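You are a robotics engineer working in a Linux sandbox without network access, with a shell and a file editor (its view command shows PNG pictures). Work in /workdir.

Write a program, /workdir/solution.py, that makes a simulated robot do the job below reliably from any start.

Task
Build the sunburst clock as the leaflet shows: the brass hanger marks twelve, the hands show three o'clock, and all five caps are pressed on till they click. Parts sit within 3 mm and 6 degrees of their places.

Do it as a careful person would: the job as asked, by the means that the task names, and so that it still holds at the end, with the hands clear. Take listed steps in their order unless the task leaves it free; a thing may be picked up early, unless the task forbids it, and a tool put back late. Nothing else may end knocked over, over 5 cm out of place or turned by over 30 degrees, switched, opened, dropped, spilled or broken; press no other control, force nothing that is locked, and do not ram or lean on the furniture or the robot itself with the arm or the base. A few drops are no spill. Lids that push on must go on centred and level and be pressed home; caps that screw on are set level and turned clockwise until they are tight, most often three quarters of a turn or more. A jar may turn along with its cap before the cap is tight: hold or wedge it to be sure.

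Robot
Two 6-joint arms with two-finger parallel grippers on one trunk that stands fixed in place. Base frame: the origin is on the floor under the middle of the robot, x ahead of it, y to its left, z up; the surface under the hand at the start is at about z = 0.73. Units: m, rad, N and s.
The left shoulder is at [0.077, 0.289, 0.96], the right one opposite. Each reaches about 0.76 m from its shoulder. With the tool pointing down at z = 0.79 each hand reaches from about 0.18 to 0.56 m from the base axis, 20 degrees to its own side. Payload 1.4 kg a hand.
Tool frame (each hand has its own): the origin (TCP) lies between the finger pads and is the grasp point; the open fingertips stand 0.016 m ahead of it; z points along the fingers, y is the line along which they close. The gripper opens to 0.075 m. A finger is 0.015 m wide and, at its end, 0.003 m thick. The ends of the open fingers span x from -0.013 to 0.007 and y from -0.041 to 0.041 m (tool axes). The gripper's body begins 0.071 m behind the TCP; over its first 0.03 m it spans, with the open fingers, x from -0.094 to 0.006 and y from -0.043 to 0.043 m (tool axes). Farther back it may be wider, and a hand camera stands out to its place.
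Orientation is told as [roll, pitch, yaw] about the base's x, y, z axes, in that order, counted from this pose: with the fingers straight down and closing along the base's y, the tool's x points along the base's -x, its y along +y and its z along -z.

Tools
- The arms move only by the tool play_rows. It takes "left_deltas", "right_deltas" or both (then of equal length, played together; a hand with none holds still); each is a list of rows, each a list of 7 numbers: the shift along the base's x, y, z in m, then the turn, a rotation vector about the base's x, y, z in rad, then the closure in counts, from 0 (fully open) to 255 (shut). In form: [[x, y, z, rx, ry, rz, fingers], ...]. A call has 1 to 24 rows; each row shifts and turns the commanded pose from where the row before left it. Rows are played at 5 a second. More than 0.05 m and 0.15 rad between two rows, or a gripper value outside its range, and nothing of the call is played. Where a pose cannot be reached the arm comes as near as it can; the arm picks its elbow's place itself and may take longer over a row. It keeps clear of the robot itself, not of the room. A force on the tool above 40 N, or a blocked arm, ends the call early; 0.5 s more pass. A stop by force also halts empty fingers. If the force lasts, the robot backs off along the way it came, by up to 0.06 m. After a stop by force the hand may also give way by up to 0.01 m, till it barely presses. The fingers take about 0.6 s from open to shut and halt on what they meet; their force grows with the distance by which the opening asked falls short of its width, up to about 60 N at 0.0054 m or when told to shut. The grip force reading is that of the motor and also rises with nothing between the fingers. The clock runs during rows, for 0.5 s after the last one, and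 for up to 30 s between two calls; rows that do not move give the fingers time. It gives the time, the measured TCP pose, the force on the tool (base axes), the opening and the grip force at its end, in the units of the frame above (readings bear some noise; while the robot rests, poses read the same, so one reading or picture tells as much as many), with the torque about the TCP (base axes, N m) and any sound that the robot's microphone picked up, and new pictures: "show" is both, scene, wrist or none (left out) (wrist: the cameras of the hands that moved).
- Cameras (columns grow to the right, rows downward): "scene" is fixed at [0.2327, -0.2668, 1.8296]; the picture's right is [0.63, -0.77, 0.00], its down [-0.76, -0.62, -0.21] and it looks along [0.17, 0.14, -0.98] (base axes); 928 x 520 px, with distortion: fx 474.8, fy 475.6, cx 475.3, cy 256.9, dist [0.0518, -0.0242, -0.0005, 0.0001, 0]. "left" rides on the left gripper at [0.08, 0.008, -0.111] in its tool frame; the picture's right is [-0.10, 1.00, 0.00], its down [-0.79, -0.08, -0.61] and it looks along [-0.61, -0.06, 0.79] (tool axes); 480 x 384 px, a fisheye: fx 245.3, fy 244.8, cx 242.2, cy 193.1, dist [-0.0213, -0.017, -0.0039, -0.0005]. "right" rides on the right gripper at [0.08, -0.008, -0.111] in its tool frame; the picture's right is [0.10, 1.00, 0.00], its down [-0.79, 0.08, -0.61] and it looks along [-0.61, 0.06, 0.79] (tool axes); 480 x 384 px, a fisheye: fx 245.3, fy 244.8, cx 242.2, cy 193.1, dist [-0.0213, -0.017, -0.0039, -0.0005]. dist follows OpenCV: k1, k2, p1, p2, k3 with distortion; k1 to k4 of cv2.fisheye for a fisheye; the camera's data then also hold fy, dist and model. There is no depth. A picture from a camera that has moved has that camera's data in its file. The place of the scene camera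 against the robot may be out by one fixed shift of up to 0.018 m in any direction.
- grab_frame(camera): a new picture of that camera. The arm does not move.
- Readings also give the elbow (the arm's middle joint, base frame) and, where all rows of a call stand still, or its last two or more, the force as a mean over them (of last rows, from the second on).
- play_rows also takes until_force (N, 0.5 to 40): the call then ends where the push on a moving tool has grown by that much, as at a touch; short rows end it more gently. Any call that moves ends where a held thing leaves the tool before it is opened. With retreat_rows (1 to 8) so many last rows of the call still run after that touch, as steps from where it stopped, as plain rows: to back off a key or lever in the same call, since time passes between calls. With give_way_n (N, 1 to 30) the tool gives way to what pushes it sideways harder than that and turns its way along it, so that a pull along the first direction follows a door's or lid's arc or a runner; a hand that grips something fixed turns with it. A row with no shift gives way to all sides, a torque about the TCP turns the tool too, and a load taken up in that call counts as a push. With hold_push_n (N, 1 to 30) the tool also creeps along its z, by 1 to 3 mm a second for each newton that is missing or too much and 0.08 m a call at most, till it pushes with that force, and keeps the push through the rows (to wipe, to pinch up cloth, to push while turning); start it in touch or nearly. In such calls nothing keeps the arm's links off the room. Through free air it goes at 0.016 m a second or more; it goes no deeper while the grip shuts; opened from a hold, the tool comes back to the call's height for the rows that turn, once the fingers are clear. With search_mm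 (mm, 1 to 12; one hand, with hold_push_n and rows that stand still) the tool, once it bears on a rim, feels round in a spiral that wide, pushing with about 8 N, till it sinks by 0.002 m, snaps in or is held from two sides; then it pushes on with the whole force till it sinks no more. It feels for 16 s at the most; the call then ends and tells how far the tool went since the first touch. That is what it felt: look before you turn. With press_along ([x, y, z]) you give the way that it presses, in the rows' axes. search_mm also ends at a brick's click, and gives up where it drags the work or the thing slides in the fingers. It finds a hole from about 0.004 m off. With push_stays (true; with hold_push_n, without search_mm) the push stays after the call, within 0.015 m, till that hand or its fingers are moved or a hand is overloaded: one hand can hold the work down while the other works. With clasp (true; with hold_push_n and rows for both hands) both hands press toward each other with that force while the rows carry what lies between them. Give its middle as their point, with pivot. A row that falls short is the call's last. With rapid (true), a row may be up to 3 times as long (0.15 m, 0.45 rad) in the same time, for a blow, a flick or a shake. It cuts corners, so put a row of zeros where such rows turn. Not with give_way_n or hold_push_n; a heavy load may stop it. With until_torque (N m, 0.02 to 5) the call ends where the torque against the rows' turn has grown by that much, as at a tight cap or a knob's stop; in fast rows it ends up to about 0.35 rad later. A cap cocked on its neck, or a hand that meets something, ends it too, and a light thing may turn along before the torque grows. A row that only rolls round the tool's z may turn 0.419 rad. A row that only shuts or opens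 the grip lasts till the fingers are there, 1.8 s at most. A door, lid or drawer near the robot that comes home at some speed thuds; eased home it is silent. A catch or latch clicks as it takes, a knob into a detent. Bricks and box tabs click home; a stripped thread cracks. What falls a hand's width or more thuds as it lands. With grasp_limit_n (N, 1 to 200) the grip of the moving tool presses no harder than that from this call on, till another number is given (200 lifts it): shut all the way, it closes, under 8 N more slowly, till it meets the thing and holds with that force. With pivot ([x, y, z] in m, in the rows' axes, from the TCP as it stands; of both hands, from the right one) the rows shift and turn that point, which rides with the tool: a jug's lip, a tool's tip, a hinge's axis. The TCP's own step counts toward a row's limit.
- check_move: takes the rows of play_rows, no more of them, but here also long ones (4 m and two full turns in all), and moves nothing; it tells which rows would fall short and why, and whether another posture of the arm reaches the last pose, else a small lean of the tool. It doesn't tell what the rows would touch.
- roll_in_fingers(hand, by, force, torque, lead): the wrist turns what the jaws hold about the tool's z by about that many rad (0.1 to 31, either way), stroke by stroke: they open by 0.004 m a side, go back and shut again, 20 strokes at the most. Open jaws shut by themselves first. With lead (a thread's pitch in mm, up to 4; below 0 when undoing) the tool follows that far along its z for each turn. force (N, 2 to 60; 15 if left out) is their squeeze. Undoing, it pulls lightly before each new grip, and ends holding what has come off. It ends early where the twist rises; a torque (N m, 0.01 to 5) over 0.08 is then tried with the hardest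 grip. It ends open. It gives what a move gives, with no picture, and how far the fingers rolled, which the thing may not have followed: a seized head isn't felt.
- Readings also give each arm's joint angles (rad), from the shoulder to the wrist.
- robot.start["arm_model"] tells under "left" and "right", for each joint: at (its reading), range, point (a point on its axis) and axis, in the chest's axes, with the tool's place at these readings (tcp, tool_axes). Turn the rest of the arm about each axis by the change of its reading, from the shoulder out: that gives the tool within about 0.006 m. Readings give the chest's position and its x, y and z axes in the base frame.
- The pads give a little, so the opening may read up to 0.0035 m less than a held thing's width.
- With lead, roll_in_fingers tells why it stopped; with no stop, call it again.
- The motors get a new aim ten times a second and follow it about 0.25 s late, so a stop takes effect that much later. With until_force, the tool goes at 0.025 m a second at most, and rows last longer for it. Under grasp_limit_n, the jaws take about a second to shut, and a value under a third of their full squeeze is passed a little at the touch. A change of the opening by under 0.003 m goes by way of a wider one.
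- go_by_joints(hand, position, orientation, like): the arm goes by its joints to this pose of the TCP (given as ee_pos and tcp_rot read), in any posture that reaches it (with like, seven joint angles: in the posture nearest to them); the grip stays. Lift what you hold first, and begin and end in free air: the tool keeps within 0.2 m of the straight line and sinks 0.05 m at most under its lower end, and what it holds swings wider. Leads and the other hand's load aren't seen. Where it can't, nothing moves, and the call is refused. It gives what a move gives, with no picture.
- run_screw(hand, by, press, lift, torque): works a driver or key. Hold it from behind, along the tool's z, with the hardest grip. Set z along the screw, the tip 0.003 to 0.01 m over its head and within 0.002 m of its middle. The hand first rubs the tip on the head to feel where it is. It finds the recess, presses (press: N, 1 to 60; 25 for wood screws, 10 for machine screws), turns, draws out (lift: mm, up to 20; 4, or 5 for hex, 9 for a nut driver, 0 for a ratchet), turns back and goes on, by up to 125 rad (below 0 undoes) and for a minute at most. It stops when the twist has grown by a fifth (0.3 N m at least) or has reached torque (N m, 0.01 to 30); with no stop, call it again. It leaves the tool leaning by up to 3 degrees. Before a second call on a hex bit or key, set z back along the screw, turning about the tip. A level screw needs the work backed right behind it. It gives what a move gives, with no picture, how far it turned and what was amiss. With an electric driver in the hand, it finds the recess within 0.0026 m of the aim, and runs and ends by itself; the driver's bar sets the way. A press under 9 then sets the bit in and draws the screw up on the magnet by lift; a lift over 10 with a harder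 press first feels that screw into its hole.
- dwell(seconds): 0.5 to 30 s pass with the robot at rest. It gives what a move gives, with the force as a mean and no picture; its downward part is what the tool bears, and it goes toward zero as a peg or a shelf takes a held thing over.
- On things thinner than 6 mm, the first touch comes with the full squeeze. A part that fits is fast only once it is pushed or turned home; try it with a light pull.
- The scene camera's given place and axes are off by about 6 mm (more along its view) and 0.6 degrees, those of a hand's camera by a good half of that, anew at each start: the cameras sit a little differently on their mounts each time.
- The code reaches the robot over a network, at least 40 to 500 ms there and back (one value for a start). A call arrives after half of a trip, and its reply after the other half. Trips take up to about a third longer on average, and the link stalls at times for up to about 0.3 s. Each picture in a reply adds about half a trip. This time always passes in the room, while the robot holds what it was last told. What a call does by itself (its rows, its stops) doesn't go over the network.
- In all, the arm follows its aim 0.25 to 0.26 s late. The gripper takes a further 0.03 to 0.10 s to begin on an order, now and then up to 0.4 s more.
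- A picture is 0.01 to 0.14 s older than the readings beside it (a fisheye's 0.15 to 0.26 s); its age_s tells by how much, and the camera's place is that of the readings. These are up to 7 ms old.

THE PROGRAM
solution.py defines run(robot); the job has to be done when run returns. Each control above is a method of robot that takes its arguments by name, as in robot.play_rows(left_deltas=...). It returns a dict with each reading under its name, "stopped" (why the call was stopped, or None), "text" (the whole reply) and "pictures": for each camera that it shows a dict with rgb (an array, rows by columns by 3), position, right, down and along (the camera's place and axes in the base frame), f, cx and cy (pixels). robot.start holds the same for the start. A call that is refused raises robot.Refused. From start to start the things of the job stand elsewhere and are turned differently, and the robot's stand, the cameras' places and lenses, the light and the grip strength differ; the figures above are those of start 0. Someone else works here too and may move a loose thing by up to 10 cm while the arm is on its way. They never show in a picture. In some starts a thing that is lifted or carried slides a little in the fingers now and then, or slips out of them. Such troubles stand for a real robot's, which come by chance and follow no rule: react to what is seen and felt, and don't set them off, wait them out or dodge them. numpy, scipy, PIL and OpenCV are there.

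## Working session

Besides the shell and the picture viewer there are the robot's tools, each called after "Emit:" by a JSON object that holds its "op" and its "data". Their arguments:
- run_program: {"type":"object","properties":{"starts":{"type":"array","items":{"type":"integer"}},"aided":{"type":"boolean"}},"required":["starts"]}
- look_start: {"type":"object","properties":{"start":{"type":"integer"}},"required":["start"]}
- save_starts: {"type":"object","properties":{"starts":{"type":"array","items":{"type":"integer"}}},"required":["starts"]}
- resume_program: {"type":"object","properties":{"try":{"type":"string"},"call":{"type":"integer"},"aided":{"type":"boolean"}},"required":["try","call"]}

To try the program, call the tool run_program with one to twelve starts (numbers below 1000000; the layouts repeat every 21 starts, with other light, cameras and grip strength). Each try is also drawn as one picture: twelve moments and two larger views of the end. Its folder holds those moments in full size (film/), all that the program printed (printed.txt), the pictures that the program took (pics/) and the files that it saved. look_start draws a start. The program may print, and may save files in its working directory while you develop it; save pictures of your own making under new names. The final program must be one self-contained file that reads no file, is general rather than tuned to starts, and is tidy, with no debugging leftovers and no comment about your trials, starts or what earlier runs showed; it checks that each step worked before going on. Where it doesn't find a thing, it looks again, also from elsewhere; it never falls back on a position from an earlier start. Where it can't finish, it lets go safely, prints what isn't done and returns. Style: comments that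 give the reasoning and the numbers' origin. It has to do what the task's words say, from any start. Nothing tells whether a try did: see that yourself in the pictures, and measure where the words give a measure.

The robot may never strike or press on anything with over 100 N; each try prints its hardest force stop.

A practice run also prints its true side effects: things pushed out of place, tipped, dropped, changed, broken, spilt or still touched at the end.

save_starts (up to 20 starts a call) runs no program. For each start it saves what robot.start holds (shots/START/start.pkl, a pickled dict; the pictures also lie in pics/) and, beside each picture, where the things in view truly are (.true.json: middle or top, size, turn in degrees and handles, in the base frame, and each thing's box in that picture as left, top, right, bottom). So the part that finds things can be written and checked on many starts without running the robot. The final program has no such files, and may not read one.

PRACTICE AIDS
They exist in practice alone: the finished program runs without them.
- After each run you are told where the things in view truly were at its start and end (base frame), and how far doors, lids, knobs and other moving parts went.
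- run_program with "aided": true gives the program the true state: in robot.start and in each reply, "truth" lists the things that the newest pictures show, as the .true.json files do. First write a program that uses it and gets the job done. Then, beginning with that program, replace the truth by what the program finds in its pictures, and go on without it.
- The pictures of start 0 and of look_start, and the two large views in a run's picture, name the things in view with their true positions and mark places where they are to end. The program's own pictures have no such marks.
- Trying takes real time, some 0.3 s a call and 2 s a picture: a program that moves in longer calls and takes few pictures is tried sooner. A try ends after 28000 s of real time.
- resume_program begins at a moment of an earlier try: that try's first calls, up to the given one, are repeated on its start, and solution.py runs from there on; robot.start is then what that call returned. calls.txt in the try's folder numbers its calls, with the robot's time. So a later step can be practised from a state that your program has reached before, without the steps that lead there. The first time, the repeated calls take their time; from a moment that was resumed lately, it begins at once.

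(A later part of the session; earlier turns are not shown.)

```bash
cd /workdir; cat src/70_grasps.py; cat src/35_models.py
```

```text
# ---------------------------------------------------------------- grasps

def gripper_points():
    """Points on the gripper's outside: x, y, z, the share of the opening that adds to y, and the room asked for."""
    depths = np.array([16, 12, 8, 4.4, -3, -10, -16, -23, -31, -40, -47, -54]) * MM
    front, inner, outer = (np.interp(-depths, -FINGER[:, 0], FINGER[:, k]) for k in (1, 2, 3))
    room = np.interp(-depths, [-0.005, 0.03], [1.2 * MM, 6 * MM])
    finger = [np.c_[x, side * y, depths, np.full(12, side / 2), room] for side in (1, -1)
              for x, y in ((front, inner), (front, outer), (np.full(12, FINGER_BACK), outer), (front / 2 + 0.003, outer))]
    body = [(x, y, z, 0, 0.008) for x in np.linspace(-0.094, 0.006, 5) for y in (-0.043, 0, 0.043) for z in (-0.071, -0.11)]
    ball = [(x, y, np.cos(angle)) for angle in np.array([35, 65, 95]) * DEG for x, y in circle(np.sin(angle), 8)] + [(0, 0, 1)]
    camera = [(*np.array([0.083, 0, -0.116]) + 0.028 * np.array(point), 0, 0.004) for point in ball]
    bracket = [(x, y, -0.1, 0, 0.02) for x in (0.025, 0.045) for y in (-0.012, 0.012)]
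    return np.vstack(finger + [body, camera, bracket])


GRIPPER = gripper_points()


def lowest_point(tool, width):
    local = GRIPPER[:, :3] + np.multiply.outer(width, GRIPPER[:, 3])[..., None] * (0, 1, 0)
    return apply(tool, local)[..., 2].min(-1)


class Obstacles:
    """A map of heights, widened by 2 mm for the fingertips and by 8 mm for the rest of the gripper."""

    def __init__(self, heights):
        self.near, self.wider, self.far = (cv2.dilate(heights, disc(by * MM)) for by in (2, 4, 8))

    def room(self, tools, width, tips=None):
        """Height to spare under the gripper at each pose of the tool."""
        local = GRIPPER[:, :3] + np.multiply.outer(width, GRIPPER[:, 3])[..., None] * (0, 1, 0)
        points = apply(tools, local)
        at = cells(points)
        below = np.where(GRIPPER[:, 2] > 0, (self.near if tips is None else tips)[at], self.far[at])
        return (points[..., 2] - below - GRIPPER[:, 4]).min(-1)


def pinch(lean, side=0.0):
    """The tool with the middle of its fingertips at the origin, closing along y and leaning towards x."""
    return rx(side) @ ry(-lean) @ DOWN @ shift(-MM, 0, -FINGER_TIP)


def tipped(in_hand):
    """A held part's orientation once the tool has gone from one end of its lean to the other, about 70 degrees."""
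    leans_out = inverse(in_hand)[2, 0] < 0
    return pinch((-26 if leans_out else 45) * DEG) @ in_hand


Grasps = namedtuple("Grasps", "pose width fine cost")
GROUNDED = 1.5  # mm; a grasp planned this low is made with the fingertips resting on the ground, so that height errors don't count


def grasp_table(kind):
    """Ways to hold a part: the tool's pose in its frame, the width held, whether the part can be fitted so, a cost."""
    leans = np.array([-26, -15, -7, 0, 7, 15, 22, 28, 34, 40, 45])
    # Each way: where along the part, the fingertips' height, the turn against the part (degrees), fine, cost.
    if kind in WEDGES:
        # Maple and walnut are taken by their top 5 mm, so that the fingers stay above their neighbours on the clock.
        ways = [(-7, 5 if kind is PADAUK else 8, 0, True, 0)]
        # Gripped askew by 30 degrees, a wedge jams between the pads' slanted edges and is squeezed out.
        ways += [(x, z, turn, False, abs(x + 4) / 40 + (z > GROUNDED) + (turn / 20) ** 2) for x in (5, -4, -14, -26)
                 for z in (GROUNDED, 6) for turn in (0, 10, -10, 20, -20)]
    elif kind in HANDS:
        # Turned further than 30 degrees the fingers come over the blade, which is 2 mm high.
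        ways = [(0, 3 if abs(turn) < 40 else 4.5, turn, abs(turn) < 40, abs(turn) / 40) for turn in range(-75, 91, 15)]
    elif kind is LYING_CAP:
        ways = [(0, GROUNDED, turn, turn == 0, abs(turn) / 20) for turn in (0, 20, -20, 70, -70, 90)]
    elif kind is UPTURNED_CAP:
        ways = [(0, GROUNDED, 0, True, 0)]
    else:
        ways = [(0, 3.2, 0, True, 0), (0, GROUNDED, 0, False, 0)]
    pad = np.array([(x, 0, z) for z in np.arange(16, -11, -1.0) for x in np.linspace(np.interp(z, FINGER[::-1, 0] / MM, FINGER[::-1, 1] / MM), 7, 9)]) * MM
    rows = []
    for (x, z, turn, fine, cost), flip, lean in product(ways, [0] if kind.is_round else [0, 180], leans):
        frame = shift(x * MM) @ rz((turn + flip) * DEG)
        touching = apply(pinch(lean * DEG), pad)
        lift = z * MM - touching[:, 2].min()
        touching = (touching + (0, 0, lift))[touching[:, 2] + lift < kind.height]
        # The pads, which may lean, are set with the middle of what touches at the chosen place.
        along = (touching[:, 0].min() + touching[:, 0].max()) / 2 * (kind in WEDGES or kind is kind.upright and abs(lean) > 25)
        solid = apply(inverse(frame), kind.tops[kind.tops[:, 2] > z * MM])
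        across = solid[abs(solid[:, 0]) < np.ptp(touching[:, 0]) / 2, 1]
        width = np.ptp(across) + MM
        for side in (0,) if fine and kind in WEDGES else (0, -10, 10):
            pose = frame @ shift(-along, (across.min() + across.max()) / 2, lift + (width / 2 + 0.002) * abs(np.sin(side * DEG))) \
                @ pinch(lean * DEG, side * DEG)
            depth = kind.height - touching[abs(touching[:, 0] - along) < 3 * MM, 2].min(initial=1) - width * abs(np.sin(side * DEG))
            if kind is kind.upright:
                # A shallow grip, or one that has to press, holds only with the fingers nearly upright.
                most = 15 if fine and kind in (MAPLE, WALNUT, CAP) else 30
                suits, price = abs(lean) <= most, (lean / 45) ** 2 if z == GROUNDED else (lean / 30) ** 2 + 1.5 * (abs(lean) == most)
            else:
                suits, price = not -25 < lean < 35 and tipped(inverse(pose))[2, :3] @ kind.crown > kind.crown[2] + 0.5, 0
            if width < FULL_WIDTH - 8 * MM and depth > 2 * MM:
                rows.append((pose, width, fine and side == 0 and suits, cost + price + abs(side) / 7 + max(0, 4 - depth / MM)))
    return Grasps(*map(np.array, zip(*rows)))


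def is_grounded(grasp, width):
    return lowest_point(grasp, width) < (GROUNDED + 0.7) * MM


def turned(kind, pose):
    """The poses at which a part looks the same."""
    return pose @ rz(np.arange(0, 360, 15) * DEG if kind.is_round else np.zeros(1))


def effort(arm, tools, rise, care=0.3):
    """A cost for reaching poses of the tool and for rising from them. It grows towards the joints' limits and the trunk,
    and, by the care that the work needs, as the elbow stretches: the tool's height then scatters more and more."""
    q = arm.joints(tools)
    margin = np.minimum(arm.chain.margin(q), arm.chain.margin(arm.joints(shift(z=rise) @ tools)))
    # The robot keeps the camera and the gripper's body 0.18 m ahead of its middle, and the camera off the forearm.
    ends = apply(tools, np.array([(0.09, 0, -0.111), (-0.1, 0, -0.09)]))
    margin = np.minimum(margin, 5 * np.maximum(ends[..., 0] - 0.195, abs(ends[..., 1]) - 0.36).min(-1))
    margin = np.minimum(margin, 2.8 - q[..., 2] + q[..., 3])
    scatter = (0.6 / np.sin(np.clip(q[..., 2], 0.2, np.pi / 2))) ** 4
    return np.where(margin > 0.02, 0.08 / (np.maximum(margin, 0) + 0.03) + np.minimum(care * scatter, 6), np.inf)


def pick_costs(arm, poses, grasps, obstacles):
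    """For each way of holding a part and each of its equal poses: the cost of picking it so, and the opening to come with."""
    tools = poses @ grasps.pose[:, None]
    cost = effort(arm, tools, 15 * MM, np.where(is_grounded(grasps.pose, grasps.width), 0.1, np.where(grasps.fine, 1.5, 0.3))[:, None]) + grasps.cost[:, None]
    ok = np.isfinite(cost)
    tools, width = tools[ok], np.broadcast_to(grasps.width[:, None], ok.shape)[ok]
    extra, opening = np.full(len(tools), np.inf), np.zeros(cost.shape)
    closes = obstacles.room(tools, width) > 0
    # A wide opening and room beside the fingers forgive more.
    for gap, tips, price in ((3.5 * MM, obstacles.near, 1.6), (3.5 * MM, obstacles.wider, 0.8), (7 * MM, obstacles.wider, 0)):
        wide = np.minimum(width + 2 * gap, FULL_WIDTH)
        fits = closes & (obstacles.room(tools, wide, tips) > 0)
        extra[fits] = price
        opening[ok] = np.where(fits, wide, opening[ok])
    cost[ok] += extra
    return cost, opening


def place_costs(arm, poses, in_hand, width, obstacles, rise, care):
    """The cost of leaving a part at poses (second axis), for each way it is held (first axis)."""
    tools = poses @ inverse(in_hand)[:, None]
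    cost = effort(arm, tools, rise, care)
    ok = np.isfinite(cost)
    width = np.broadcast_to(np.reshape(width, (-1, 1)), ok.shape)[ok]
    cost[ok] += np.where(np.minimum(obstacles.room(tools[ok], width), obstacles.room(tools[ok], width + 8 * MM)) > 0, 0, np.inf)
    return cost


def shoves(kind):
    """Ways to shove a part, in its frame: the point of its outline that is pushed, the direction, and its poses at every 5 mm."""
    ways = [(kind.middle, shift(*step), 27) for step in circle(5 * MM, 16)]
    # Pushed near one end, a wedge turns about the other.
    ways += [(np.array([x, 0]), shift(pivot) @ rz(sign * 5 * MM / (x - pivot)) @ shift(-pivot), 16)
             for x, pivot in np.array([(-42, 17), (8, -60)]) * MM for sign in (1, -1) if kind in WEDGES]
    for start, step, count in ways:
        direction = unit(apply(step, np.r_[start, 0])[:2] - start)
        line = start - np.arange(80)[:, None] * MM * direction
        yield line[kind.shape.top(line) > 0][-1], direction, np.array([np.linalg.matrix_power(step, n) for n in range(count)])


def touch_poses(arm, point):
    """Poses at which the shut fingertips touch a level surface at a point, with a cost that grows with their lean."""
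    lean, roll = np.array(list(product(range(0, 60, 5), range(-90, 91, 30)))).T * DEG
    outward = point[:2] - arm.chain.root[:2]
    tools = rz(np.arctan2(outward[1], outward[0])) @ ry(-lean) @ rz(roll) @ DOWN
    tips = apply(tools, GRIPPER[GRIPPER[:, 2] == GRIPPER[:, 2].max(), :3])
    lowest = np.exp(-(tips[..., 2:] - tips[..., 2:].min(1, keepdims=True)) / (0.3 * MM))
    return shift(*(point - (tips * lowest).sum(1) / lowest.sum(1)).T) @ tools, (lean / 0.7) ** 2


# ---------------------------------------------------------------- the kit and the gripper
# Sizes were measured from pictures. Heights on the base count from the top of the board that it stands on;
# the frame of a part has its origin at the part's underside.

TABLE = 0.730
BOARD_TOP = TABLE + 9 * MM
BOARD_LOW, BOARD_HIGH = np.array([-137.7, -399.5]) * MM, np.array([160.8, 399.5]) * MM  # corners, from the base's middle
BASE_RADIUS = 111.7 * MM
FLOOR, RIM_TOP, SHORT_PIN, TALL_PIN, ARBOR_TOP = np.array([22.0, 26.8, 27.3, 40.3, 68.4]) * MM
DIAL = 35.6 * MM  # where a finger meets the top of a wedge that is in its place
PIN_CIRCLE = 80 * MM
WEDGE_TIP, WEDGE_END, WEDGE_GAP, WEDGE_THICK = np.array([16.6, 99.6, 0.33, 13.05]) * MM


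def rectangle(low, high):
    return np.array([low, (high[0], low[1]), high, (low[0], high[1])])


def hour_frame(hour):
    """In the base's frame x points to twelve, and the hours run clockwise."""
    return rz(-hour * np.pi / 6)


def wedge_half_width(radius):
    return radius * np.tan(np.pi / 12) - WEDGE_GAP


def wedge_shape():
    """A twelfth of the dial along x, with its origin at the pin hole."""
    arc = np.linspace(-1, 1, 9) * (np.pi / 12 - WEDGE_GAP / WEDGE_END)
    tip = wedge_half_width(WEDGE_TIP)
    outline = np.vstack([(WEDGE_TIP, -tip), WEDGE_END * np.c_[np.cos(arc), np.sin(arc)], (WEDGE_TIP, tip)])
    return prism(outline - (PIN_CIRCLE, 0), 0, WEDGE_THICK)


def hand_shape(widest, half_width, tip):
    """A clock hand along x (sizes in mm): the hub, and the blade and the tail at the hub's foot."""
    blade = prism(np.array([(10.4, -3.3), (widest, -half_width), (tip, 0), (widest, half_width), (10.4, 3.3)]) * MM, 0, 2 * MM)
    tail = prism(np.array([(-26, -6), (-10.4, -3.8), (-10.4, 3.8), (-26, 6)]) * MM, 0, 2 * MM)
    return lathe([(11, 0), (11, 9)], 24) + bore(3.1, 9) + blade + tail


def base_shape():
    rings = lathe([(111.7, 0), (111.7, 26.8), (101.1, 26.8), (101.1, 21)], 96, 8 * MM, solid=False)
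    rings = Shape(rings.edges, [np.vstack([at_height(circle(BASE_RADIUS, 24), z) for z in (0, FLOOR - 2 * MM)])])
    return rings + lathe([(14.7, 21), (14.7, 32.2)], 24, 4 * MM) + lathe([(2.7, 32.2), (2.7, 68.4)], 12, 3 * MM)


def pins_shape():
    pins = [lathe([(2.5, FLOOR / MM), (2.5, (SHORT_PIN if hour % 3 else TALL_PIN) / MM)], 10, 4 * MM, solid=False)
            .moved(hour_frame(hour) @ shift(PIN_CIRCLE)) for hour in range(12)]
    return sum(pins[1:], pins[0])


class Kind:
    """A kind of part in one posture. Its tint is that of its top against the board's, with the tint's spread:
    log red/green, log blue/green and log brightness. `upright` is the same part the right way up, and
    `crown` the direction in which that one's top points here."""

    def __init__(self, name, count, shape, tint, is_round=False, upright=None, crown=(0, 0, 1)):
        self.name, self.count, self.shape, self.tint, self.is_round = name, count, shape, tint, is_round
        self.upright, self.crown, self.postures = upright or self, np.array(crown), []
        self.upright.postures.append(self)
        self.corners = np.vstack(shape.solids)
        self.height = self.corners[:, 2].max()
        grid = np.mgrid[-72:73:1.5, -30:31:1.5].reshape(2, -1).T * MM
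        self.footprint = grid[shape.top(grid) > 0]
        self.tops = np.c_[self.footprint, shape.top(self.footprint)]
        self.middle = np.average(self.footprint, 0, self.tops[:, 2])
        self.radius = norm(self.footprint - self.middle).max()


PADAUK = Kind("padauk wedge", 4, wedge_shape() + bore(3, WEDGE_THICK / MM), ((0.70, -0.16, -0.5), (0.1, 0.06, 0.35)))
MAPLE = Kind("maple wedge", 4, wedge_shape(), ((0.10, -0.13, 0.47), (0.035, 0.04, 0.14)))
WALNUT = Kind("walnut wedge", 4, wedge_shape(), ((0.27, -0.14, -0.6), (0.055, 0.06, 0.25)))
ROSETTE = Kind("rosette", 1, lathe([(25, 1), (25, 8.2)], 48, 3 * MM) + bore(3.1, 8.2),
               ((0.44, -0.34, -0.2), (0.05, 0.06, 0.2)), is_round=True)
HOUR_HAND = Kind("hour hand", 1, hand_shape(36, 6.5, 52), ((0.06, 0.03, -0.85), (0.05, 0.06, 0.3)))
MINUTE_HAND = Kind("minute hand", 1, hand_shape(54, 4.5, 71), HOUR_HAND.tint)
CAP = Kind("cap", 5, lathe([(7.3, 0), (7.3, 8.5), (5, 10.7), (0.5, 11.8)], 20, 1.5 * MM),
           ((0.31, -0.72, -0.45), (0.09, 0.2, 0.4)), is_round=True)
UPTURNED_CAP = Kind("upturned cap", 0, CAP.shape.moved(shift(z=CAP.height) @ ry(np.pi)) + bore(3, CAP.height / MM),
                    CAP.tint, is_round=True, upright=CAP, crown=(0, 0, -1))
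LYING_CAP = Kind("lying cap", 0, CAP.shape.moved(shift(-CAP.height / 2, 0, 7.3 * MM) @ ry(np.pi / 2)),
                 CAP.tint, upright=CAP, crown=(1, 0, 0))
WEDGES, HANDS = [PADAUK, MAPLE, WALNUT], [HOUR_HAND, MINUTE_HAND]
KINDS = WEDGES + [ROSETTE] + HANDS + [CAP]
BLOCK = 7 * MM  # the hands are delivered on blocks of this height


def board_shape():
    edges = prism(rectangle(BOARD_LOW, BOARD_HIGH), TABLE - BOARD_TOP, 0, 10 * MM).edges
    return Shape(edges[edges[:, 2] > -MM], [])


# A finger in the tool's frame, in mm: z, front edge x, inner face and outer face y (from the opening's edge).
FINGER = np.array([(16, -5.2, 0.15, 2.5), (4.4, -15.8, 0.15, 4.7), (-10, -28.7, 0.9, 7.2), (-22.6, -42, 2.2, 12.2),
                   (-40, -70, 2.6, 19.6), (-54, -96, 2.4, 24), (-63, -96, 2.4, 23)]) * MM
FINGER_BACK = 7 * MM
FINGER_TIP = FINGER[0, 0]


def finger_rings(width, side):
    rings = [at_height(rectangle((front, width / 2 + inner), (FINGER_BACK, width / 2 + outer)), z)
             for z, front, inner, outer in FINGER[::-1]]
    return np.array(rings)[:, ::side] * (1, side, 1)


def fingertips_shape(width):
    """Only the outline of the fingers' ends: against the table it is sharp in any light."""
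    edges = np.vstack([loft(finger_rings(width, side), 1.5 * MM).edges for side in (1, -1)])
    edges[:, 12] = 0
    return Shape(edges[edges[:, 2] > -30 * MM], [])
```

```bash
cd /workdir; sed -n 1,330p src/80_job.py
```

```text
# ---------------------------------------------------------------- the job

# Places to look from, about each shoulder: azimuth towards the other arm, radius, height over the table, lean, roll, tilt.
SURVEY = {"right": [(22, 0.36, 0.19, 12, 0, 0), (25, 0.40, 0.17, 12, 60, 0), (42, 0.44, 0.17, 15, 80, 0), (40, 0.27, 0.17, 0, 25, 0),
                    (5, 0.24, 0.17, -5, 0, 0), (-30, 0.24, 0.17, -5, 0, 0), (-62, 0.26, 0.17, 0, -25, 0), (-62, 0.45, 0.17, 15, -70, 0),
                    (-42, 0.49, 0.16, 22, -60, 0), (-20, 0.50, 0.15, 25, -50, 0), (-12, 0.50, 0.15, 25, 50, 0),
                    (8, 0.50, 0.15, 25, 60, 0), (25, 0.44, 0.13, 10, -50, 15)],
          "left": [(40, 0.38, 0.19, 15, 0, 0), (50, 0.42, 0.17, 15, 45, 0), (52, 0.46, 0.15, 20, -30, -12), (30, 0.50, 0.15, 25, -50, 0),
                   (18, 0.50, 0.15, 25, 55, 0), (-5, 0.47, 0.17, 20, 55, 0), (-5, 0.27, 0.17, 0, 0, 0), (30, 0.24, 0.17, -5, 0, 0)]}
PARKED = (-35, 0.28, 0.2, 0, 0, 0)

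# A part's place on the clock; `pin` is how far its pin or the arbor reaches above its underside there.
Goal = namedtuple("Goal", "name pose pin")


def leaflet_steps(clock):
    """The kinds in the leaflet's order, each with its places."""
    def on_pins(hours, seat, top):
        return [Goal(f"at {hour or 12}", clock @ hour_frame(hour) @ shift(PIN_CIRCLE, 0, seat), top - seat) for hour in hours]

    def on_arbor(hour, seat):
        return [Goal("on the arbor", clock @ hour_frame(hour) @ shift(z=seat * MM), ARBOR_TOP - seat * MM)]

    return [(PADAUK, on_pins((0, 3, 6, 9), FLOOR, TALL_PIN)), (MAPLE, on_pins((1, 4, 7, 10), FLOOR, SHORT_PIN)),
            (WALNUT, on_pins((2, 5, 8, 11), FLOOR, SHORT_PIN)), (CAP, on_pins((0, 3, 6, 9), DIAL, TALL_PIN)),
            (ROSETTE, on_arbor(0, 35)), (HOUR_HAND, on_arbor(3, 44.5)), (MINUTE_HAND, on_arbor(0, 53.5)), (CAP, on_arbor(0, 63))]


def has_reached(part, goal):
    """A wedge's turn on its pin is set right by its neighbours; a hand's is not."""
    step = difference(part.pose, goal.pose)
    if part.kind is CAP:
        return part.snapped and norm(step[:2]) < 10 * MM
    # A picture tells a place to about 2 mm along its line of sight.
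    return max(norm(step[:2]), abs(step[2])) < 3 * MM and (part.kind.is_round or abs(step[5]) < (4 if part.kind in HANDS else 9) * DEG)


def about_shoulder(arm, azimuth, radius, height, lean, roll, tilt):
    inward = DEG if arm.side == "right" else -DEG
    return shift(*arm.chain.root[:2]) @ rz(azimuth * inward) @ shift(radius, 0, TABLE + height) \
        @ ry(-lean * DEG) @ rx(tilt * inward) @ rz(roll * inward) @ DOWN


class Load:
    """A part in the fingers: its pose in the tool's frame as it was gripped, and as it was last seen."""

    def __init__(self, part, in_hand, width, fine):
        self.part, self.kind, self.width, self.fine = part, part.kind, width, fine
        self.gripped = self.in_hand = in_hand

    def tool_for(self, pose):
        return pose @ inverse(self.in_hand)


Plan = namedtuple("Plan", "cost part arm grasp width opening fine direct risk")


class Builder:
    """Surveys the table and then fits part after part. The right arm fits, since the base stands before it;
    a part that it can't take in a grasp that suits the clock is first laid out afresh by either arm."""

    def __init__(self, robot):
        self.arms = [Arm(robot, "right"), Arm(robot, "left")]
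        self.fitter, self.active = self.arms[0], None
        self.world = self.load = None
        self.tables = {kind: grasp_table(kind) for upright in KINDS for kind in upright.postures}
        self.last_place, self.chance = np.zeros(3), np.random.default_rng(0)

    # ------------------------------------------------------------ looking

    def survey(self):
        """Calibrates each arm on the board and the base, and maps the table from the same pictures."""
        board, views = None, []
        for arm in self.arms:
            arm.regain_command()
        for arm, other in (self.arms, self.arms[::-1]):
            other.follow(np.linspace(other.q, other.joints(about_shoulder(other, *PARKED)), 30), speed=0.2)
            own = []
            for place in SURVEY[arm.side]:
                arm.follow(np.linspace(arm.q, arm.chain.joints(about_shoulder(arm, *place)), 30), speed=0.2)
                own.append(arm.photograph())
            calibration = arm.calibration
            calibration.learn_mount(own)
            board = rough_calibration(calibration, own, board)
            self.world = self.world or World(board)
            for _ in range(2):
                calibration.covariance = calibration.basis @ calibration.basis.T
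                fits = [calibration.learn(view, self.world.landmarks, board, [(self.world.landmarks, board)]) for view in own]
            trace("calibrated", arm.side, calibration.errors[3:9] / DEG, np.array([fit.support if fit else 0 for fit in fits]))  #DBG
            arm.white = self.world.white(own)
            for view in own:
                view.white = arm.white
            views += own
            self.active = arm
        self.world.learn_surroundings(views)
        self.world.search(views, 0.35)

    def look(self, arm, resting_at=None):
        """Takes a picture, places the arm by the board and the base in it, and measures how the load sits in the fingers."""
        view, world, load = arm.photograph(), self.world, self.load
        held = [(load.kind.shape, arm.pose @ load.in_hand)] if load else []
        fit = arm.calibration.learn(view, world.landmarks, world.board, world.blockers(arm.pose[:3, 3]) + held)
        before = arm.pose  #DBG
        arm.correction = view.pose @ inverse(arm.calibration.tool(view.q) @ arm.calibration.mount)
        trace("    look", fit and round(fit.support, 2), fit and fit.count, difference(arm.correction @ before, before) * SC)  #DBG
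        known = len(world.parts)
        world.forget_moved(view, held)
        if resting_at is not None:
            load.gripped = inverse(arm.pose) @ shift(z=resting_at - (arm.pose @ load.gripped)[2, 3]) @ arm.pose @ load.gripped
        if load:
            self.measure_load(arm, view)
        elif len(world.parts) < known:
            world.search([view], 0.55)
        return view

    def measure_load(self, arm, view):
        load, tool = self.load, arm.pose
        axes = np.kron(np.eye(2), tool[:3, :3])

        def fit_from(in_hand, scale, height=np.inf):
            # The pads fix a part across their faces far better than along them.
            prior = axes @ spread(np.array([1.5, 0.7, 1]) * MM * scale, np.array([1.2, 2.5, 1.5]) * DEG * scale) @ axes.T
            prior -= np.outer(prior[2], prior[2]) / (prior[2, 2] + height ** 2)
            return fit_edges(view, load.kind.shape, tool @ in_hand, prior, self.world.blockers(tool[:3, 3]))

        # A part's size in the picture tells its distance to 2 mm only; its height is known better from where it lay.
        fits = [fit_from(load.gripped, 1, 0.1 * MM)]
        # A cap mirrors what lies under it: its edges are faint, and they don't tell its tilt.
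        if fits[0].support < (0.35 if load.kind.upright is CAP else 0.6):
            # The part has slid, swung between the pads, or turned until its sides lie on them.
            upward = inverse(load.gripped)[:3, :3].T[:, 2]
            turns = [(0, a, 0) for a in (-20, -10, 10, 20)] + [upward * a for a in (-24, -12, 12, 24)]
            starts = [load.in_hand, load.gripped]
            starts += [TIP @ nudge(np.eye(4), np.r_[0, 0, 0, turn] * DEG) @ inverse(TIP) @ load.gripped
                       for turn in turns if load.kind.upright is not CAP]
            fits += [fit_from(start, 2) for start in starts]
        fit = max(fits, key=lambda fit: fit.support + 0.06 * (fit is fits[0]))
        trace("    load", fits[0].support, fit.support, fit.count, difference(inverse(tool) @ fit.pose, load.gripped) * SC)  #DBG
        snap(view, "load", [(load.kind.shape, fit.pose, ()), (self.world.landmarks, self.world.board, self.world.blockers(tool[:3, 3]) + [(load.kind.shape, fit.pose)])], fit.pose[:3, 3])  #DBG
        if fit.support > 0.35:
            load.in_hand = inverse(tool) @ fit.pose
            if fit is not fits[0]:
                load.gripped = load.in_hand

    def find(self, kind, most=None):
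        """Looks for a missing part from so many places at the most, first from where its last place is best seen."""
        # Chance varies the places, so that a second search sees things in another light.
        places = [(arm, about_shoulder(arm, *place + self.chance.uniform(-1, 1, 6) * (5, 0, 0.015, 0, 12, 0)))
                  for arm in self.arms for place in SURVEY[arm.side]]

        def remoteness(item):
            camera = item[1] @ item[0].calibration.mount
            return norm(hit_level(camera[:3, 3], camera[:3, 2] - 0.4 * camera[:3, 1], BOARD_TOP) - self.last_place)

        places.sort(key=remoteness)
        views, missing = [], self.world.missing(kind)
        for arm, place in (places[:3] + sorted(places[3:], key=lambda item: item[0] is not places[2][0]))[:most]:
            self.travel(arm, place)
            views.append(self.look(arm))
            self.world.search(views[-1:], 0.55)
            if self.world.missing(kind) < missing:
                return
        self.world.search(views, 0.35)

    def find_again(self, kind, view):
        """A part has slipped or has been moved; unknown, it could get in the way."""
        missing = self.world.missing(kind)
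        self.world.search([view], 0.55)
        if self.world.missing(kind) == missing > 0:
            self.find(kind, 3)

    def loose(self, kind):
        return [part for part in self.world.parts if part.kind.upright is kind and not part.fitted]

    # ------------------------------------------------------------ going from place to place

    def travel(self, arm, target):
        """Up, across and down, no higher than needed: a part that slips then has no long way to fall."""
        if self.active is not arm:
            self.park(self.active)
            self.active = arm
        arm.regain_command()
        arm.forget_place()
        obstacles, start = Obstacles(self.world.heights()), arm.pose
        carried = apply(self.load.in_hand, self.load.kind.tops[::4] * (1, 1, 0)) if self.load else TIP[None, :3, 3]
        for z in TABLE + np.arange(0.03, 0.25, 0.008):
            ends = np.array([arm.raised(start, z), arm.raised(target, z)])
            poses = arm.calibration.tool(np.linspace(*arm.joints(ends), 60))
            swing = arm.joints(shift(z=np.linspace(*ends[:, 2, 3], 60) - poses[:, 2, 3]) @ poses)
            swing[:, 2] = np.maximum(swing[:, 2], 0.1)
            poses = arm.calibration.tool(swing)
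            points = apply(poses, carried)
            spare = (points[..., 2] - obstacles.far[cells(points)]).min() - (7 * MM if self.load else 0)
            # In motion the arm may hang 1 cm below its path, and a load may droop in the fingers.
            if min(obstacles.room(poses, arm.width, obstacles.far).min(), spare) > 0.011:
                break
        paths = [arm.line(start, ends[0]), swing, arm.line(ends[1], target)]
        arm.follow(*[path for path in paths if abs(path[-1] - path[0]).max() > 0.003], speed=0.13 if self.load else 0.18)

    def park(self, arm):
        self.travel(arm, about_shoulder(arm, *PARKED))

    def rise(self, arm, by):
        arm.move(arm.raised(arm.pose, arm.pose[2, 3] + by))

    # ------------------------------------------------------------ choosing

    def near(self, part):
        return [arm for arm in self.arms if norm(part.middle[:2] - arm.chain.root[:2]) < 0.8]

    def fit_costs(self, kind, goals, in_hand, width, obstacles):
        """For each way of holding a part, the costs of its goals, and of each pose that looks the same there.
        A wedge may be let go up to 9 mm above its seat."""
        return np.stack([place_costs(self.fitter, shift(z=9 * MM * (kind in WEDGES)) @ turned(kind, goal.pose), in_hand, width,
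                                     obstacles, goal.pin + 6 * MM, 1.5) for goal in goals], 1)

    def grasp_values(self, kind, goals):
        """What remains to be paid after each grasp of a kind, if the part goes on at once."""
        table = self.tables[kind]
        values = np.where(table.fine, 0.0, np.inf)
        if kind is kind.upright and goals:
            obstacles = Obstacles(self.world.heights([part for part in self.world.parts if not part.fitted]))
            values[table.fine] = self.fit_costs(kind, goals, inverse(table.pose[table.fine]), table.width[table.fine], obstacles).min((1, 2))
        return values

    def plan(self, part, goals, without=()):
        """The cheapest way to take a part: straight to a goal, or to lay it out afresh, which costs 4 more.
        The cost of the picking alone is its risk."""
        table, obstacles = self.tables[part.kind], Obstacles(self.world.heights([part, *without]))
        values, plans = self.grasp_values(part.kind, goals), []
        upright = part.kind is part.kind.upright
        for arm in self.near(part):
            costs, openings = pick_costs(arm, turned(part.kind, part.pose), table, obstacles)
            grasps = turned(part.kind, np.eye(4)) @ table.pose[:, None]
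            for other, grasp in part.tried:
                step = difference(grasps, grasp)
                costs += 1.5 * (other is arm) * np.exp(-norm(step[..., 3:]) / 0.25)
            onward = values + (0 if upright else 4) if goals and (arm is self.fitter or not upright) else np.inf + values
            aside = (4 if upright else 8) + 3 * part.moves
            total = costs + np.minimum(onward, aside)[:, None] + 0.7 * (arm is not self.active)
            n, k = np.unravel_index(total.argmin(), total.shape)
            plans.append(Plan(total[n, k], part, arm, grasps[n, k], table.width[n], openings[n, k], table.fine[n],
                              upright and onward[n] < aside, costs[n, k]))
        return min(plans, key=lambda plan: plan.cost, default=Plan(np.inf, part, *[None] * 6, np.inf))

    def advance(self, kind, goals):
        """One move towards fitting a part of a kind; a goal that is reached leaves the list."""
        if not self.loose(kind):
            self.find(kind)
        if not self.loose(kind):
            raise Trouble(f"no loose {kind.name} is to be seen")
        for part, (n, goal) in product(self.loose(kind), enumerate(goals)):
            if has_reached(part, goal):
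                trace("DONE", kind.name, goal.name, difference(part.pose, goal.pose) * SC)  #DBG
                part.fitted = True
                return goals.pop(n)
        # A part that has gone astray on the clock comes first, and one that was seen poorly comes last.
        plan = min((self.plan(part, goals) for part in self.loose(kind)), key=lambda plan: min(plan.cost, 30)
                   + 6 * max(0, 0.5 - plan.part.quality) - 8 * (self.world.base_distance[cells(plan.part.middle)] < BASE_RADIUS))
        if plan.risk > 6 and self.set_free(plan):
            return
        if np.isinf(plan.cost):
            self.last_place = plan.part.middle
            self.world.forget(plan.part)
            self.find(kind, 3)
            raise Trouble(f"the {kind.name} is out of reach")
        if self.pick(plan) and not (plan.direct and self.fit(goals)):
            self.lay_out(plan.arm, goals)

    def set_free(self, plan):
        """A part that no safe grasp fits is either hemmed in by a neighbour, which is moved, or is shoved to a better place."""
        part = plan.part
        for other in self.world.parts:
            if other is not part and not other.fitted and other.kind not in HANDS and other.moves < 2 \
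                    and norm(other.middle - part.middle) < 0.17 and self.plan(part, [], [other]).risk < 5:
                clearing = self.plan(other, [])
                if clearing.risk < 5:
                    if self.pick(clearing):
                        self.lay_out(clearing.arm, [], part)
                    return True
        return (part.kind not in HANDS or np.isinf(plan.risk)) and self.shove(part, plan.risk)

    # ------------------------------------------------------------ handling

    def confirm(self, arm, part):
        """Looks at a part from just above it. True if it lies about as it was thought to."""
        world, known = self.world, list(self.world.parts)
        view = self.look(arm)
        seen = world.relocate(part, view)
        step = difference(seen.pose, part.pose)
        trace("   seen", seen.kind.name, seen.quality, step * SC)  #DBG
        snap(view, "seen", [(seen.kind.shape, seen.pose, ())], part.middle)  #DBG
        self.last_place = part.middle
        # On bare ground a part that isn't there scores about 0.2; the base is full of edges.
        least = 0.45 if world.base_distance[cells(part.middle)] < BASE_RADIUS else 0.3
        if seen.quality < least or part not in world.parts or world.clash(seen, part):
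            world.forget(part)
            if not any(other.kind is part.kind and other not in known for other in world.parts):
                self.find_again(part.kind.upright, view)
            return False
        same = seen.kind is part.kind and norm(seen.middle - part.middle) < 12 * MM and norm(step[3:]) < 10 * DEG
        part.kind, part.pose, part.quality = seen.kind, seen.pose, seen.quality
        return same

    def pick(self, plan):
        arm, part = plan.arm, plan.part
        trace("PICK", part.kind.name, part.middle * 1e3, arm.side, "cost", plan.cost, "risk", plan.risk, "direct" * int(plan.direct), "fine" * int(plan.fine), "lean", 180 - slope(plan.grasp) / DEG, "turn", wrap(np.arctan2(plan.grasp[0, 1], plan.grasp[1, 1]), np.pi) / DEG, "z", lowest_point(plan.grasp, plan.width) * 1e3, "w", plan.width * 1e3, plan.opening * 1e3)  #DBG
        part.tried.append((arm, plan.grasp))
        above = shift(z=part.kind.height + 8 * MM - (plan.grasp @ TIP)[2, 3])
        self.travel(arm, above @ part.pose @ plan.grasp)
        arm.open(plan.opening)
        if not self.confirm(arm, part):
            return False
        target = part.pose @ plan.grasp
        if arm.chain.margin(arm.joints(target)) < 0.005 \
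                or Obstacles(self.world.heights([part])).room(target, plan.opening) < -2 * MM:
            trace("   no longer fits")  #DBG
            return False
        arm.settle(shift(z=-5 * MM) @ above @ target, 1.5 * MM, 10 * MM, 2)
        if is_grounded(plan.grasp, plan.width):
            # Commanded 6 mm into the ground, the soft arm rests on it with about 2 N.
            for deeper in (6 * MM, 12 * MM):
                arm.move(shift(z=-deeper) @ target, 0.04)
                trace("      miss", arm.miss(target) * 1e3)  #DBG
                if arm.miss(target)[2] > -MM:
                    break
        else:
            arm.move(target, 0.04)
```

```bash
cd /workdir; sed -n 331,660p src/80_job.py
```

```text
            arm.settle(target, 1.5 * MM, 1.2 * MM)
        if norm(arm.miss(target)[:2]) > 6 * MM or not -3 * MM < arm.miss(target)[2] < 7 * MM:
            raise Trouble(f"the fingers didn't get down beside the {part.kind.name}")
        arm.grip(40 if part.kind is CAP else 20)
        arm.snapped = False
        in_hand = inverse(arm.pose) @ part.pose
        in_hand[1, 3] = inverse(plan.grasp)[1, 3]
        trace("   gripped", arm.width * 1e3, arm.miss(target) * 1e3)  #DBG
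        if part.kind in HANDS:
            self.world.block_bonus[part.kind] = -0.15
        if arm.width < 0.5 * plan.width:
            raise Trouble(f"the fingers missed the {part.kind.name}")
        if part.kind in HANDS:
            paint(self.world.fixed, prism(circle(13 * MM, 12), -BLOCK, 0), part.pose)
        self.world.forget(part)
        self.load = Load(part, in_hand, plan.width, plan.fine)
        self.rise(arm, 18 * MM)
        self.look(arm)
        if arm.width < 0.4 * plan.width:
            raise Trouble(f"the {part.kind.name} was left behind")
        return True

    def release(self, arm, kind, pose):
        """Lets go of the load, which is then taken to lie at a pose."""
        part, width = self.load.part, max(self.load.width, arm.width + 2 * MM)
        arm.move(arm.pose)
        arm.open(width + 8 * MM)
        part.kind, part.pose, part.snapped, part.tried, self.load = kind, pose, arm.snapped, [], None
        self.world.parts.append(part)
        self.rise(arm, 28 * MM)
        return part

    def lay_out(self, arm, goals, clear_of=None):
        """Puts the load down on a free, level spot from which the next grasp is easy; a cap is turned towards upright."""
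        load, world = self.load, self.world
        kind, rest, result = load.kind, np.eye(4), np.eye(4)
        if load.fine and kind is not kind.upright:
            # Tipped by 70 degrees a cap falls the rest of a quarter turn by itself.
            rest = tipped(load.in_hand)
            corners = apply(rest, kind.corners)
            rest = shift(*-corners[:, :2].mean(0), -corners[:, 2].min()) @ rest
            crown = rest[:3, :3] @ kind.crown
            kind, result = CAP if crown[2] > 0.7 else LYING_CAP, rz(np.arctan2(crown[1], crown[0]))
        # If the part has rolled in the fingers, one of them may reach below it.
        rest = shift(z=max(0, 2 * MM - lowest_point(load.tool_for(rest), load.width + 8 * MM))) @ rest
        heights = world.heights()
        uneven = (heights > world.ground) | ~world.in_play | world.unexplained | (world.base_distance < 0.13) | (abs(world.board_depth) < CELL)
        room = cv2.distanceTransform((~uneven).astype(np.uint8), cv2.DIST_L2, 3) * CELL
        spots = np.dstack([MAP, world.ground])[::10, ::10][room[::10, ::10] > 0.02]
        spots = spots[np.all([abs(norm(spots[:, :2] - one.chain.root[:2]) - 0.42) < 0.16 for one in (arm, self.fitter)], 0)]
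        frames = shift(*spots.T)[:, None] @ rz(np.arange(0, 360, 30) * DEG)
        lying = frames @ result @ shift(*-kind.middle)
        spare = room[cells(apply(lying, kind.tops[::6]))].min(-1)
        costs = np.where(spare > 5 * MM, 0.02 / (spare + 1e-6), np.inf) + 2 * norm(spots - arm.pose[:3, 3])[:, None] \
            + 0.5 * (spots[:, 2:] < BOARD_TOP)
        if clear_of:
            costs += 5 * (norm(spots - clear_of.middle) < 0.22)[:, None]
        poses, obstacles, ok = frames @ rest @ shift(*-load.kind.middle), Obstacles(heights), np.isfinite(costs)
        costs[ok] += place_costs(arm, poses[ok], load.in_hand[None], load.width, obstacles, 20 * MM, 0.3)[0]
        table, values = self.tables[kind], self.grasp_values(kind, goals)
        onward, ok = np.full(costs.shape, 10.0), np.isfinite(costs)
        useful = np.isfinite(values)
        picks = place_costs(self.fitter, lying[ok], inverse(table.pose[useful]), table.width[useful] + 6 * MM, obstacles, 15 * MM, 1.5)
        onward[ok] = (picks + (table.cost + values)[useful, None]).min(0, initial=10)
        costs += onward.min(1, keepdims=True) if kind.is_round else onward
        if not np.isfinite(costs.min(initial=np.inf)):
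            raise Trouble(f"there is no room to put down the {kind.name}")
        best = np.unravel_index(costs.argmin(), costs.shape)
        trace("LAY", kind.name, spots[best[0]] * 1e3, "cost", costs[best], "onward", onward[best], "spare", spare[best] * 1e3)  #DBG
        self.travel(arm, load.tool_for(shift(z=20 * MM) @ poses[best]))
        self.look(arm)
        arm.move(load.tool_for(poses[best]), 0.04)
        arm.settle(load.tool_for(poses[best]), 5 * MM, 1.5 * MM, 2)
        lying = shift(*-arm.miss(load.tool_for(poses[best]))[:2]) @ lying[best]
        part = self.release(arm, kind, lying)
        part.moves += kind is load.kind
        self.last_place = part.middle

    def shove(self, part, risk):
        """Slides or turns a part with the shut fingertips, to where it is safer to grip, or else nearer. False if nothing helps."""
        kind, heights = part.kind, self.world.heights([part])
        obstacles, level = Obstacles(heights), shift(*part.pose[:2, 3]) @ rz(heading(part.pose))
        underside = apply(inverse(level) @ part.pose, kind.tops[::3] * (1, 1, 0))

        def badness(pose, risk):
            return min(risk, 15) + 40 * min(norm(apply(pose, np.r_[kind.middle, 0])[:2] - arm.chain.root[:2]) for arm in self.arms)

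        options = []
        for contact, direction, poses in shoves(kind):
            frames = level @ poses
            points = apply(frames, underside)
            # It may slide on over a step that it already rests on, but not up a new one.
            free = (heights[cells(points)] < np.maximum(points[..., 2], heights[cells(points[0])].max()) + MM).all(1)
            last = np.cumprod(free).sum() - 1
            for n in range(last, 2, -4):
                pose = (resting_poses(kind, frames[n], heights) or [frames[n]])[0]
                after = min(pick_costs(arm, turned(kind, pose), self.tables[kind], obstacles)[0].min() for arm in self.near(part))
                # After a shove that failed, chance has a say, so that another one is tried.
                gain = badness(part.pose, risk) - badness(pose, after) - 0.15 * n - 2 * len(part.tried) * self.chance.random()
                options += [(gain, frames[:n + 1], contact, direction)] * bool(after < risk - 1 or np.isinf(risk))
        for gain, frames, contact, direction in sorted(options, key=lambda option: -option[0]):
            # Behind a far edge the leaning fingers come to rest on that edge, and hook it.
            for (behind, resting), arm in product(np.array([(11, 2.5), (6, 5)]) * MM, self.near(part)):
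                tips = apply(frames, np.r_[contact - behind * direction, 0][None])[:, 0]
                tips[:, 2] = max(part.pose[2, 3], self.world.ground[cells(tips)].max() - MM) + max(kind.height - 11 * MM, 0)
                tools, costs = touch_poses(arm, tips[0])
                paths = shift(*(tips - tips[0]).T)[:, None] @ tools
                ends = shift(z=resting) @ paths[np.linspace(0, len(tips) - 1, len(tips) // 4 + 2).astype(int)]
                costs = costs + (effort(arm, ends, 10 * MM) + np.where(obstacles.room(ends, 0.0) > 0, 0, np.inf)).max(0)
                if np.isfinite(costs.min()):
                    trace("SHOVE", kind.name, part.middle * 1e3, arm.side, "risk", risk, "gain", gain, difference(frames[-1], frames[0])[[0, 1, 5]] * SC[[0, 1, 5]], behind * 1e3, "lean", 180 - slope(tools[costs.argmin()]) / DEG, costs.min())  #DBG
                    self.push_along(arm, part, paths[:, costs.argmin()], frames[-1] @ inverse(frames[0]))
                    return True
        return False

    def push_along(self, arm, part, path, motion):
        before = part.pose
        part.tried.append((arm, inverse(part.pose) @ path[0]))
        self.travel(arm, shift(z=19 * MM) @ path[0])
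        arm.grip(20)
        if not self.confirm(arm, part):
            return
        path, before = shift(*(part.pose - before)[:2, 3]) @ path, part.pose
        arm.settle(shift(z=15 * MM) @ path[0], 2 * MM, 4 * MM, 2)
        arm.follow(arm.line(arm.pose, path[0]), arm.joints(path), speed=0.035)
        # Where the fingers bear on the part or the table, friction holds the soft arm back.
        for pull in (1.5, 3):
            behind = arm.miss(path[-1]) * (1, 1, 0)
            trace("   behind", arm.miss(path[-1]) * 1e3)  #DBG
            if norm(behind) > 7 * MM:
                arm.move(path[-1], 0.035, pull * unit(behind))
        # The fingers back away, so as not to take the part along as they rise.
        arm.move(arm.raised(shift(*4 * MM * unit(path[-2, :3, 3] - path[-1, :3, 3])) @ arm.pose, arm.pose[2, 3] + 25 * MM))
        part.pose = motion @ part.pose
        arm.open(50 * MM)
        self.confirm(arm, part)
        if part in self.world.parts and norm(part.pose[:2, 3] - before[:2, 3]) + 0.03 * abs(heading(inverse(before) @ part.pose)) > 0.012:
            part.tried = []

    # ------------------------------------------------------------ fitting

    def offset(self, pose):
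        """The load's shift and turn from a pose, in that pose's axes."""
        return difference(inverse(pose) @ self.fitter.pose @ self.load.in_hand, np.eye(4))

    def hover(self, pose):
        """Brings the load to a pose by eye; a hole is only 0.55 mm wider than its pin all round."""
        for _ in range(3):
            self.fitter.settle(self.load.tool_for(pose), 0.5 * MM, 0.9 * MM)
            self.look(self.fitter)
            if norm(self.offset(pose)[:2]) < 0.7 * MM:
                break
        trace("   hover", self.offset(pose) * SC)  #DBG

    def fit(self, goals):
        """Sets the load on its pin and lets go. False if it is held in a way that suits no goal, or won't go on."""
        arm, load, world = self.fitter, self.load, self.world
        costs = self.fit_costs(load.kind, goals, load.in_hand[None], load.width, Obstacles(world.heights()))[0]
        costs += 0.15 * norm(difference(np.array([load.tool_for(turned(load.kind, goal.pose)) for goal in goals]), arm.pose)[..., 3:])
        if np.isinf(costs.min()):
            return False
        g, k = np.unravel_index(costs.argmin(), costs.shape)
        seat, pin = turned(load.kind, goals[g].pose)[k], goals[g].pin
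        trace("FIT", load.kind.name, goals[g].name, costs.min())  #DBG
        self.last_place = seat[:3, 3]
        if not (self.drop_in if load.kind in (MAPLE, WALNUT) else self.thread)(seat, pin):
            self.rise(arm, 20 * MM)
            load.part.moves -= 1
            return False
        part = self.release(arm, load.kind, seat)
        if not part.snapped:
            view = self.look(arm)
            seen = world.relocate(part, view)
            trace("   seat", seen.quality, difference(seen.pose, seat) * SC)  #DBG
            snap(view, "seat", [(part.kind.shape, seen.pose, ())], part.middle)  #DBG
            part.pose = seen.pose if seen.quality > 0.42 else seat
        return True

    def thread(self, seat, pin):
        """Tries the load on its pin, at the place seen and then round it, and takes it down to its seat."""
        arm, load = self.fitter, self.load
        # A picture leaves open how deep a cap sits in the fingers, and so where its hole is. Its rim is set on the pin first.
        first = shift(*4 * MM * (load.kind is CAP) * load.tool_for(seat)[:3, 1]) @ seat
        self.travel(arm, load.tool_for(first @ shift(z=pin + 7 * MM)))
        self.look(arm)
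        if load.kind is CAP:
            arm.settle(load.tool_for(first @ shift(z=pin + 4 * MM)), 1.2 * MM, 2 * MM, 2)
            self.back_off(seat, pin, min(self.lower(first, pin), 0))
        for aside in np.vstack([np.zeros((4, 2)), circle(0.9 * MM, 4), circle(1.6 * MM, 5)]):
            aim = seat @ shift(*aside)
            self.hover(aim @ shift(z=pin + 2.3 * MM))
            sunk = self.lower(aim, pin)
            # A cap goes only 2.5 mm onto its pin before it has to be pressed.
            if load.kind is CAP and sunk > 1.2 * MM and self.press_home():
                return True
            if load.kind is not CAP and sunk > 3.3 * MM:
                arm.move(load.tool_for(aim), 0.04)
                trace("   down", self.offset(seat) * SC)  #DBG
                return True
            self.back_off(seat, pin, sunk)
        return False

    def lower(self, aim, pin):
        """Sets the load down with about 2 N, and tells how far below the pin's top it has got."""
        self.fitter.step(self.load.tool_for(aim @ shift(z=pin - 6 * MM)), in_free_air=False)
        trace("   try sunk", (pin - self.offset(aim)[2]) * 1e3, self.offset(aim) * SC, self.fitter.reply["right_ft_force"])  #DBG
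        return pin - self.offset(aim)[2]

    def back_off(self, seat, pin, sunk):
        """Lifts the load off the pin. If it stood on top, that tells how deep it sits in the fingers."""
        if sunk < 1.2 * MM:
            self.look(self.fitter, resting_at=seat[2, 3] + pin)
        self.fitter.step(shift(z=max(sunk, 0) + 3.5 * MM) @ self.fitter.pose, in_free_air=False)

    def press_home(self):
        """A cap snaps on at 8 to 15 N. From about 25 N on the wrist folds, and the board may slide."""
        arm, start = self.fitter, self.fitter.pose
        for force in (10, 15, 20):
            if not arm.snapped:
                arm.move(start, force=(0, 0, -force))
                trace("   pressed", force, arm.miss(start) * 1e3, arm.reply["right_ft_force"], arm.snapped)  #DBG
        # The cap may have slid up in the fingers, and a light pull would take it off again.
        arm.move(start, force=(0, 0, -4 * arm.snapped))
        return arm.snapped

    def drop_in(self, seat, pin):
        """The fingers would meet the neighbours before a wedge is on its short pin. So it is let go just above the pin
        and nudged to and fro between the open fingers; if they then shut on nothing, it has dropped into place."""
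        arm, load = self.fitter, self.load
        beside = sum(np.sign(apply(inverse(seat), part.middle)[1]) for part in self.world.parts
                     if part.fitted and norm(part.pose[:3, 3] - seat[:3, 3]) < 0.05)
        clear = self.world.clock[2, 3] + DIAL + 1.5 * MM

        def above_neighbours(pose):
            return shift(z=max(0, clear - lowest_point(load.tool_for(pose), load.width))) @ pose

        # It comes down 15 mm further out, where the gap is 4 mm wider on each side, and slides in over the rim and the pin.
        entry, over_pin = seat @ shift(15 * MM, -1.5 * MM * beside), above_neighbours(seat @ shift(z=pin + 1.5 * MM))
        low = shift(z=over_pin[2, 3] - seat[2, 3] + 1.5 * MM) @ entry
        self.travel(arm, load.tool_for(shift(z=WEDGE_THICK + 6 * MM) @ entry))
        self.look(arm)
        arm.settle(load.tool_for(shift(z=WEDGE_THICK + 3 * MM) @ entry), 1.5 * MM, 2.5 * MM, 2)
        arm.move(load.tool_for(low), 0.03)
        arm.settle(load.tool_for(low), 3 * MM, 1.2 * MM, 2)
        trace("   slot", self.offset(low) * SC, self.offset(seat)[2] * 1e3)  #DBG
        if self.offset(seat)[2] > WEDGE_THICK - MM:
            return False
        arm.move(load.tool_for(shift(z=MM) @ over_pin), 0.02)
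        self.look(arm)
        # Beside the hole the pin holds the wedge up, with its point on the floor.
        perched = seat @ shift(z=pin) @ ry(-np.arcsin(pin / (PIN_CIRCLE - WEDGE_TIP)))
        for outward in np.array([0, 0, -0.8, 0.8, 0, -1.4, 1.4]) * MM:
            self.hover(shift(*outward * seat[:3, 0]) @ over_pin)
            arm.open(arm.width + 4.5 * MM)
            cage = shift(z=clear - lowest_point(arm.pose, arm.width)) @ arm.pose
            for across in np.array([1, -1, 0]) * (-beside or 1):
                arm.move(shift(*3.5 * MM * across * seat[:3, 1]) @ cage, 0.015)
                trace("      cage", (inverse(seat) @ arm.pose - inverse(seat) @ cage)[:3, 3] * 1e3)  #DBG
            arm.settle(cage, 2 * MM, 0.9 * MM, 2)
            arm.grip(15)
            trace("   drop", outward * 1e3, "width", arm.width * 1e3, arm.miss(cage) * 1e3)  #DBG
            if arm.width < 0.5 * load.width:
                return True
            across = load.in_hand[1, 3]
            load.gripped = load.in_hand = inverse(arm.pose) @ shift(*outward * seat[:3, 0]) @ perched
            load.gripped[1, 3] = across
            self.look(arm)
            trace("   perched", self.offset(seat) * SC)  #DBG
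            over_pin = above_neighbours(shift(z=1.5 * MM) @ perched)
        return False

    # ------------------------------------------------------------ all of it

    def recover(self):
        """After trouble: puts down what is still held, gets clear and looks round."""
        arm, load = self.active, self.load
        arm.regain_command()
        if load and arm.width > 0.4 * load.width and not arm.snapped:
            with suppress(Trouble):
                self.rise(arm, 20 * MM)
            with suppress(Trouble):
                self.lay_out(arm, [])
        if self.load and arm.width > 0.4 * load.width:
            corners = apply(arm.pose @ load.in_hand, load.kind.tops * (1, 1, 0))
            with suppress(Trouble):
                arm.move(shift(z=-(corners[:, 2] - self.world.heights()[cells(corners)]).min().clip(0)) @ arm.pose)
                self.release(arm, load.kind, arm.pose @ load.in_hand)
        lost, self.load = self.load, None
        with suppress(Trouble):
            arm.open(max(arm.width + 10 * MM, 30 * MM))
        if lost:
            self.last_place = arm.pose[:3, 3]
        with suppress(Trouble):
            self.rise(arm, 35 * MM)
        with suppress(Trouble):
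            arm.regain_command()
            view = self.look(arm)
            if lost:
                self.find_again(lost.kind.upright, view)

    def build(self):
        self.survey()
        steps = leaflet_steps(self.world.clock)
        self.world.seats = [(kind, goal.pose) for kind, goals in steps for goal in goals]
        for kind, goals in steps:
            for _ in range(8 * len(goals) + 8):
                if not goals:
                    break
                try:
                    self.advance(kind, goals)
                except Trouble as trouble:
                    print(str(trouble)[:90])
                    trace("TROUBLE", trouble)  #DBG
                    self.recover()
            if goals:
                break
        with suppress(Trouble):
            self.park(self.active)
        for kind, goals in steps:
            for goal in goals:
                print("Not done:", kind.name, goal.name)


def run(robot):
    Builder(robot).build()
```

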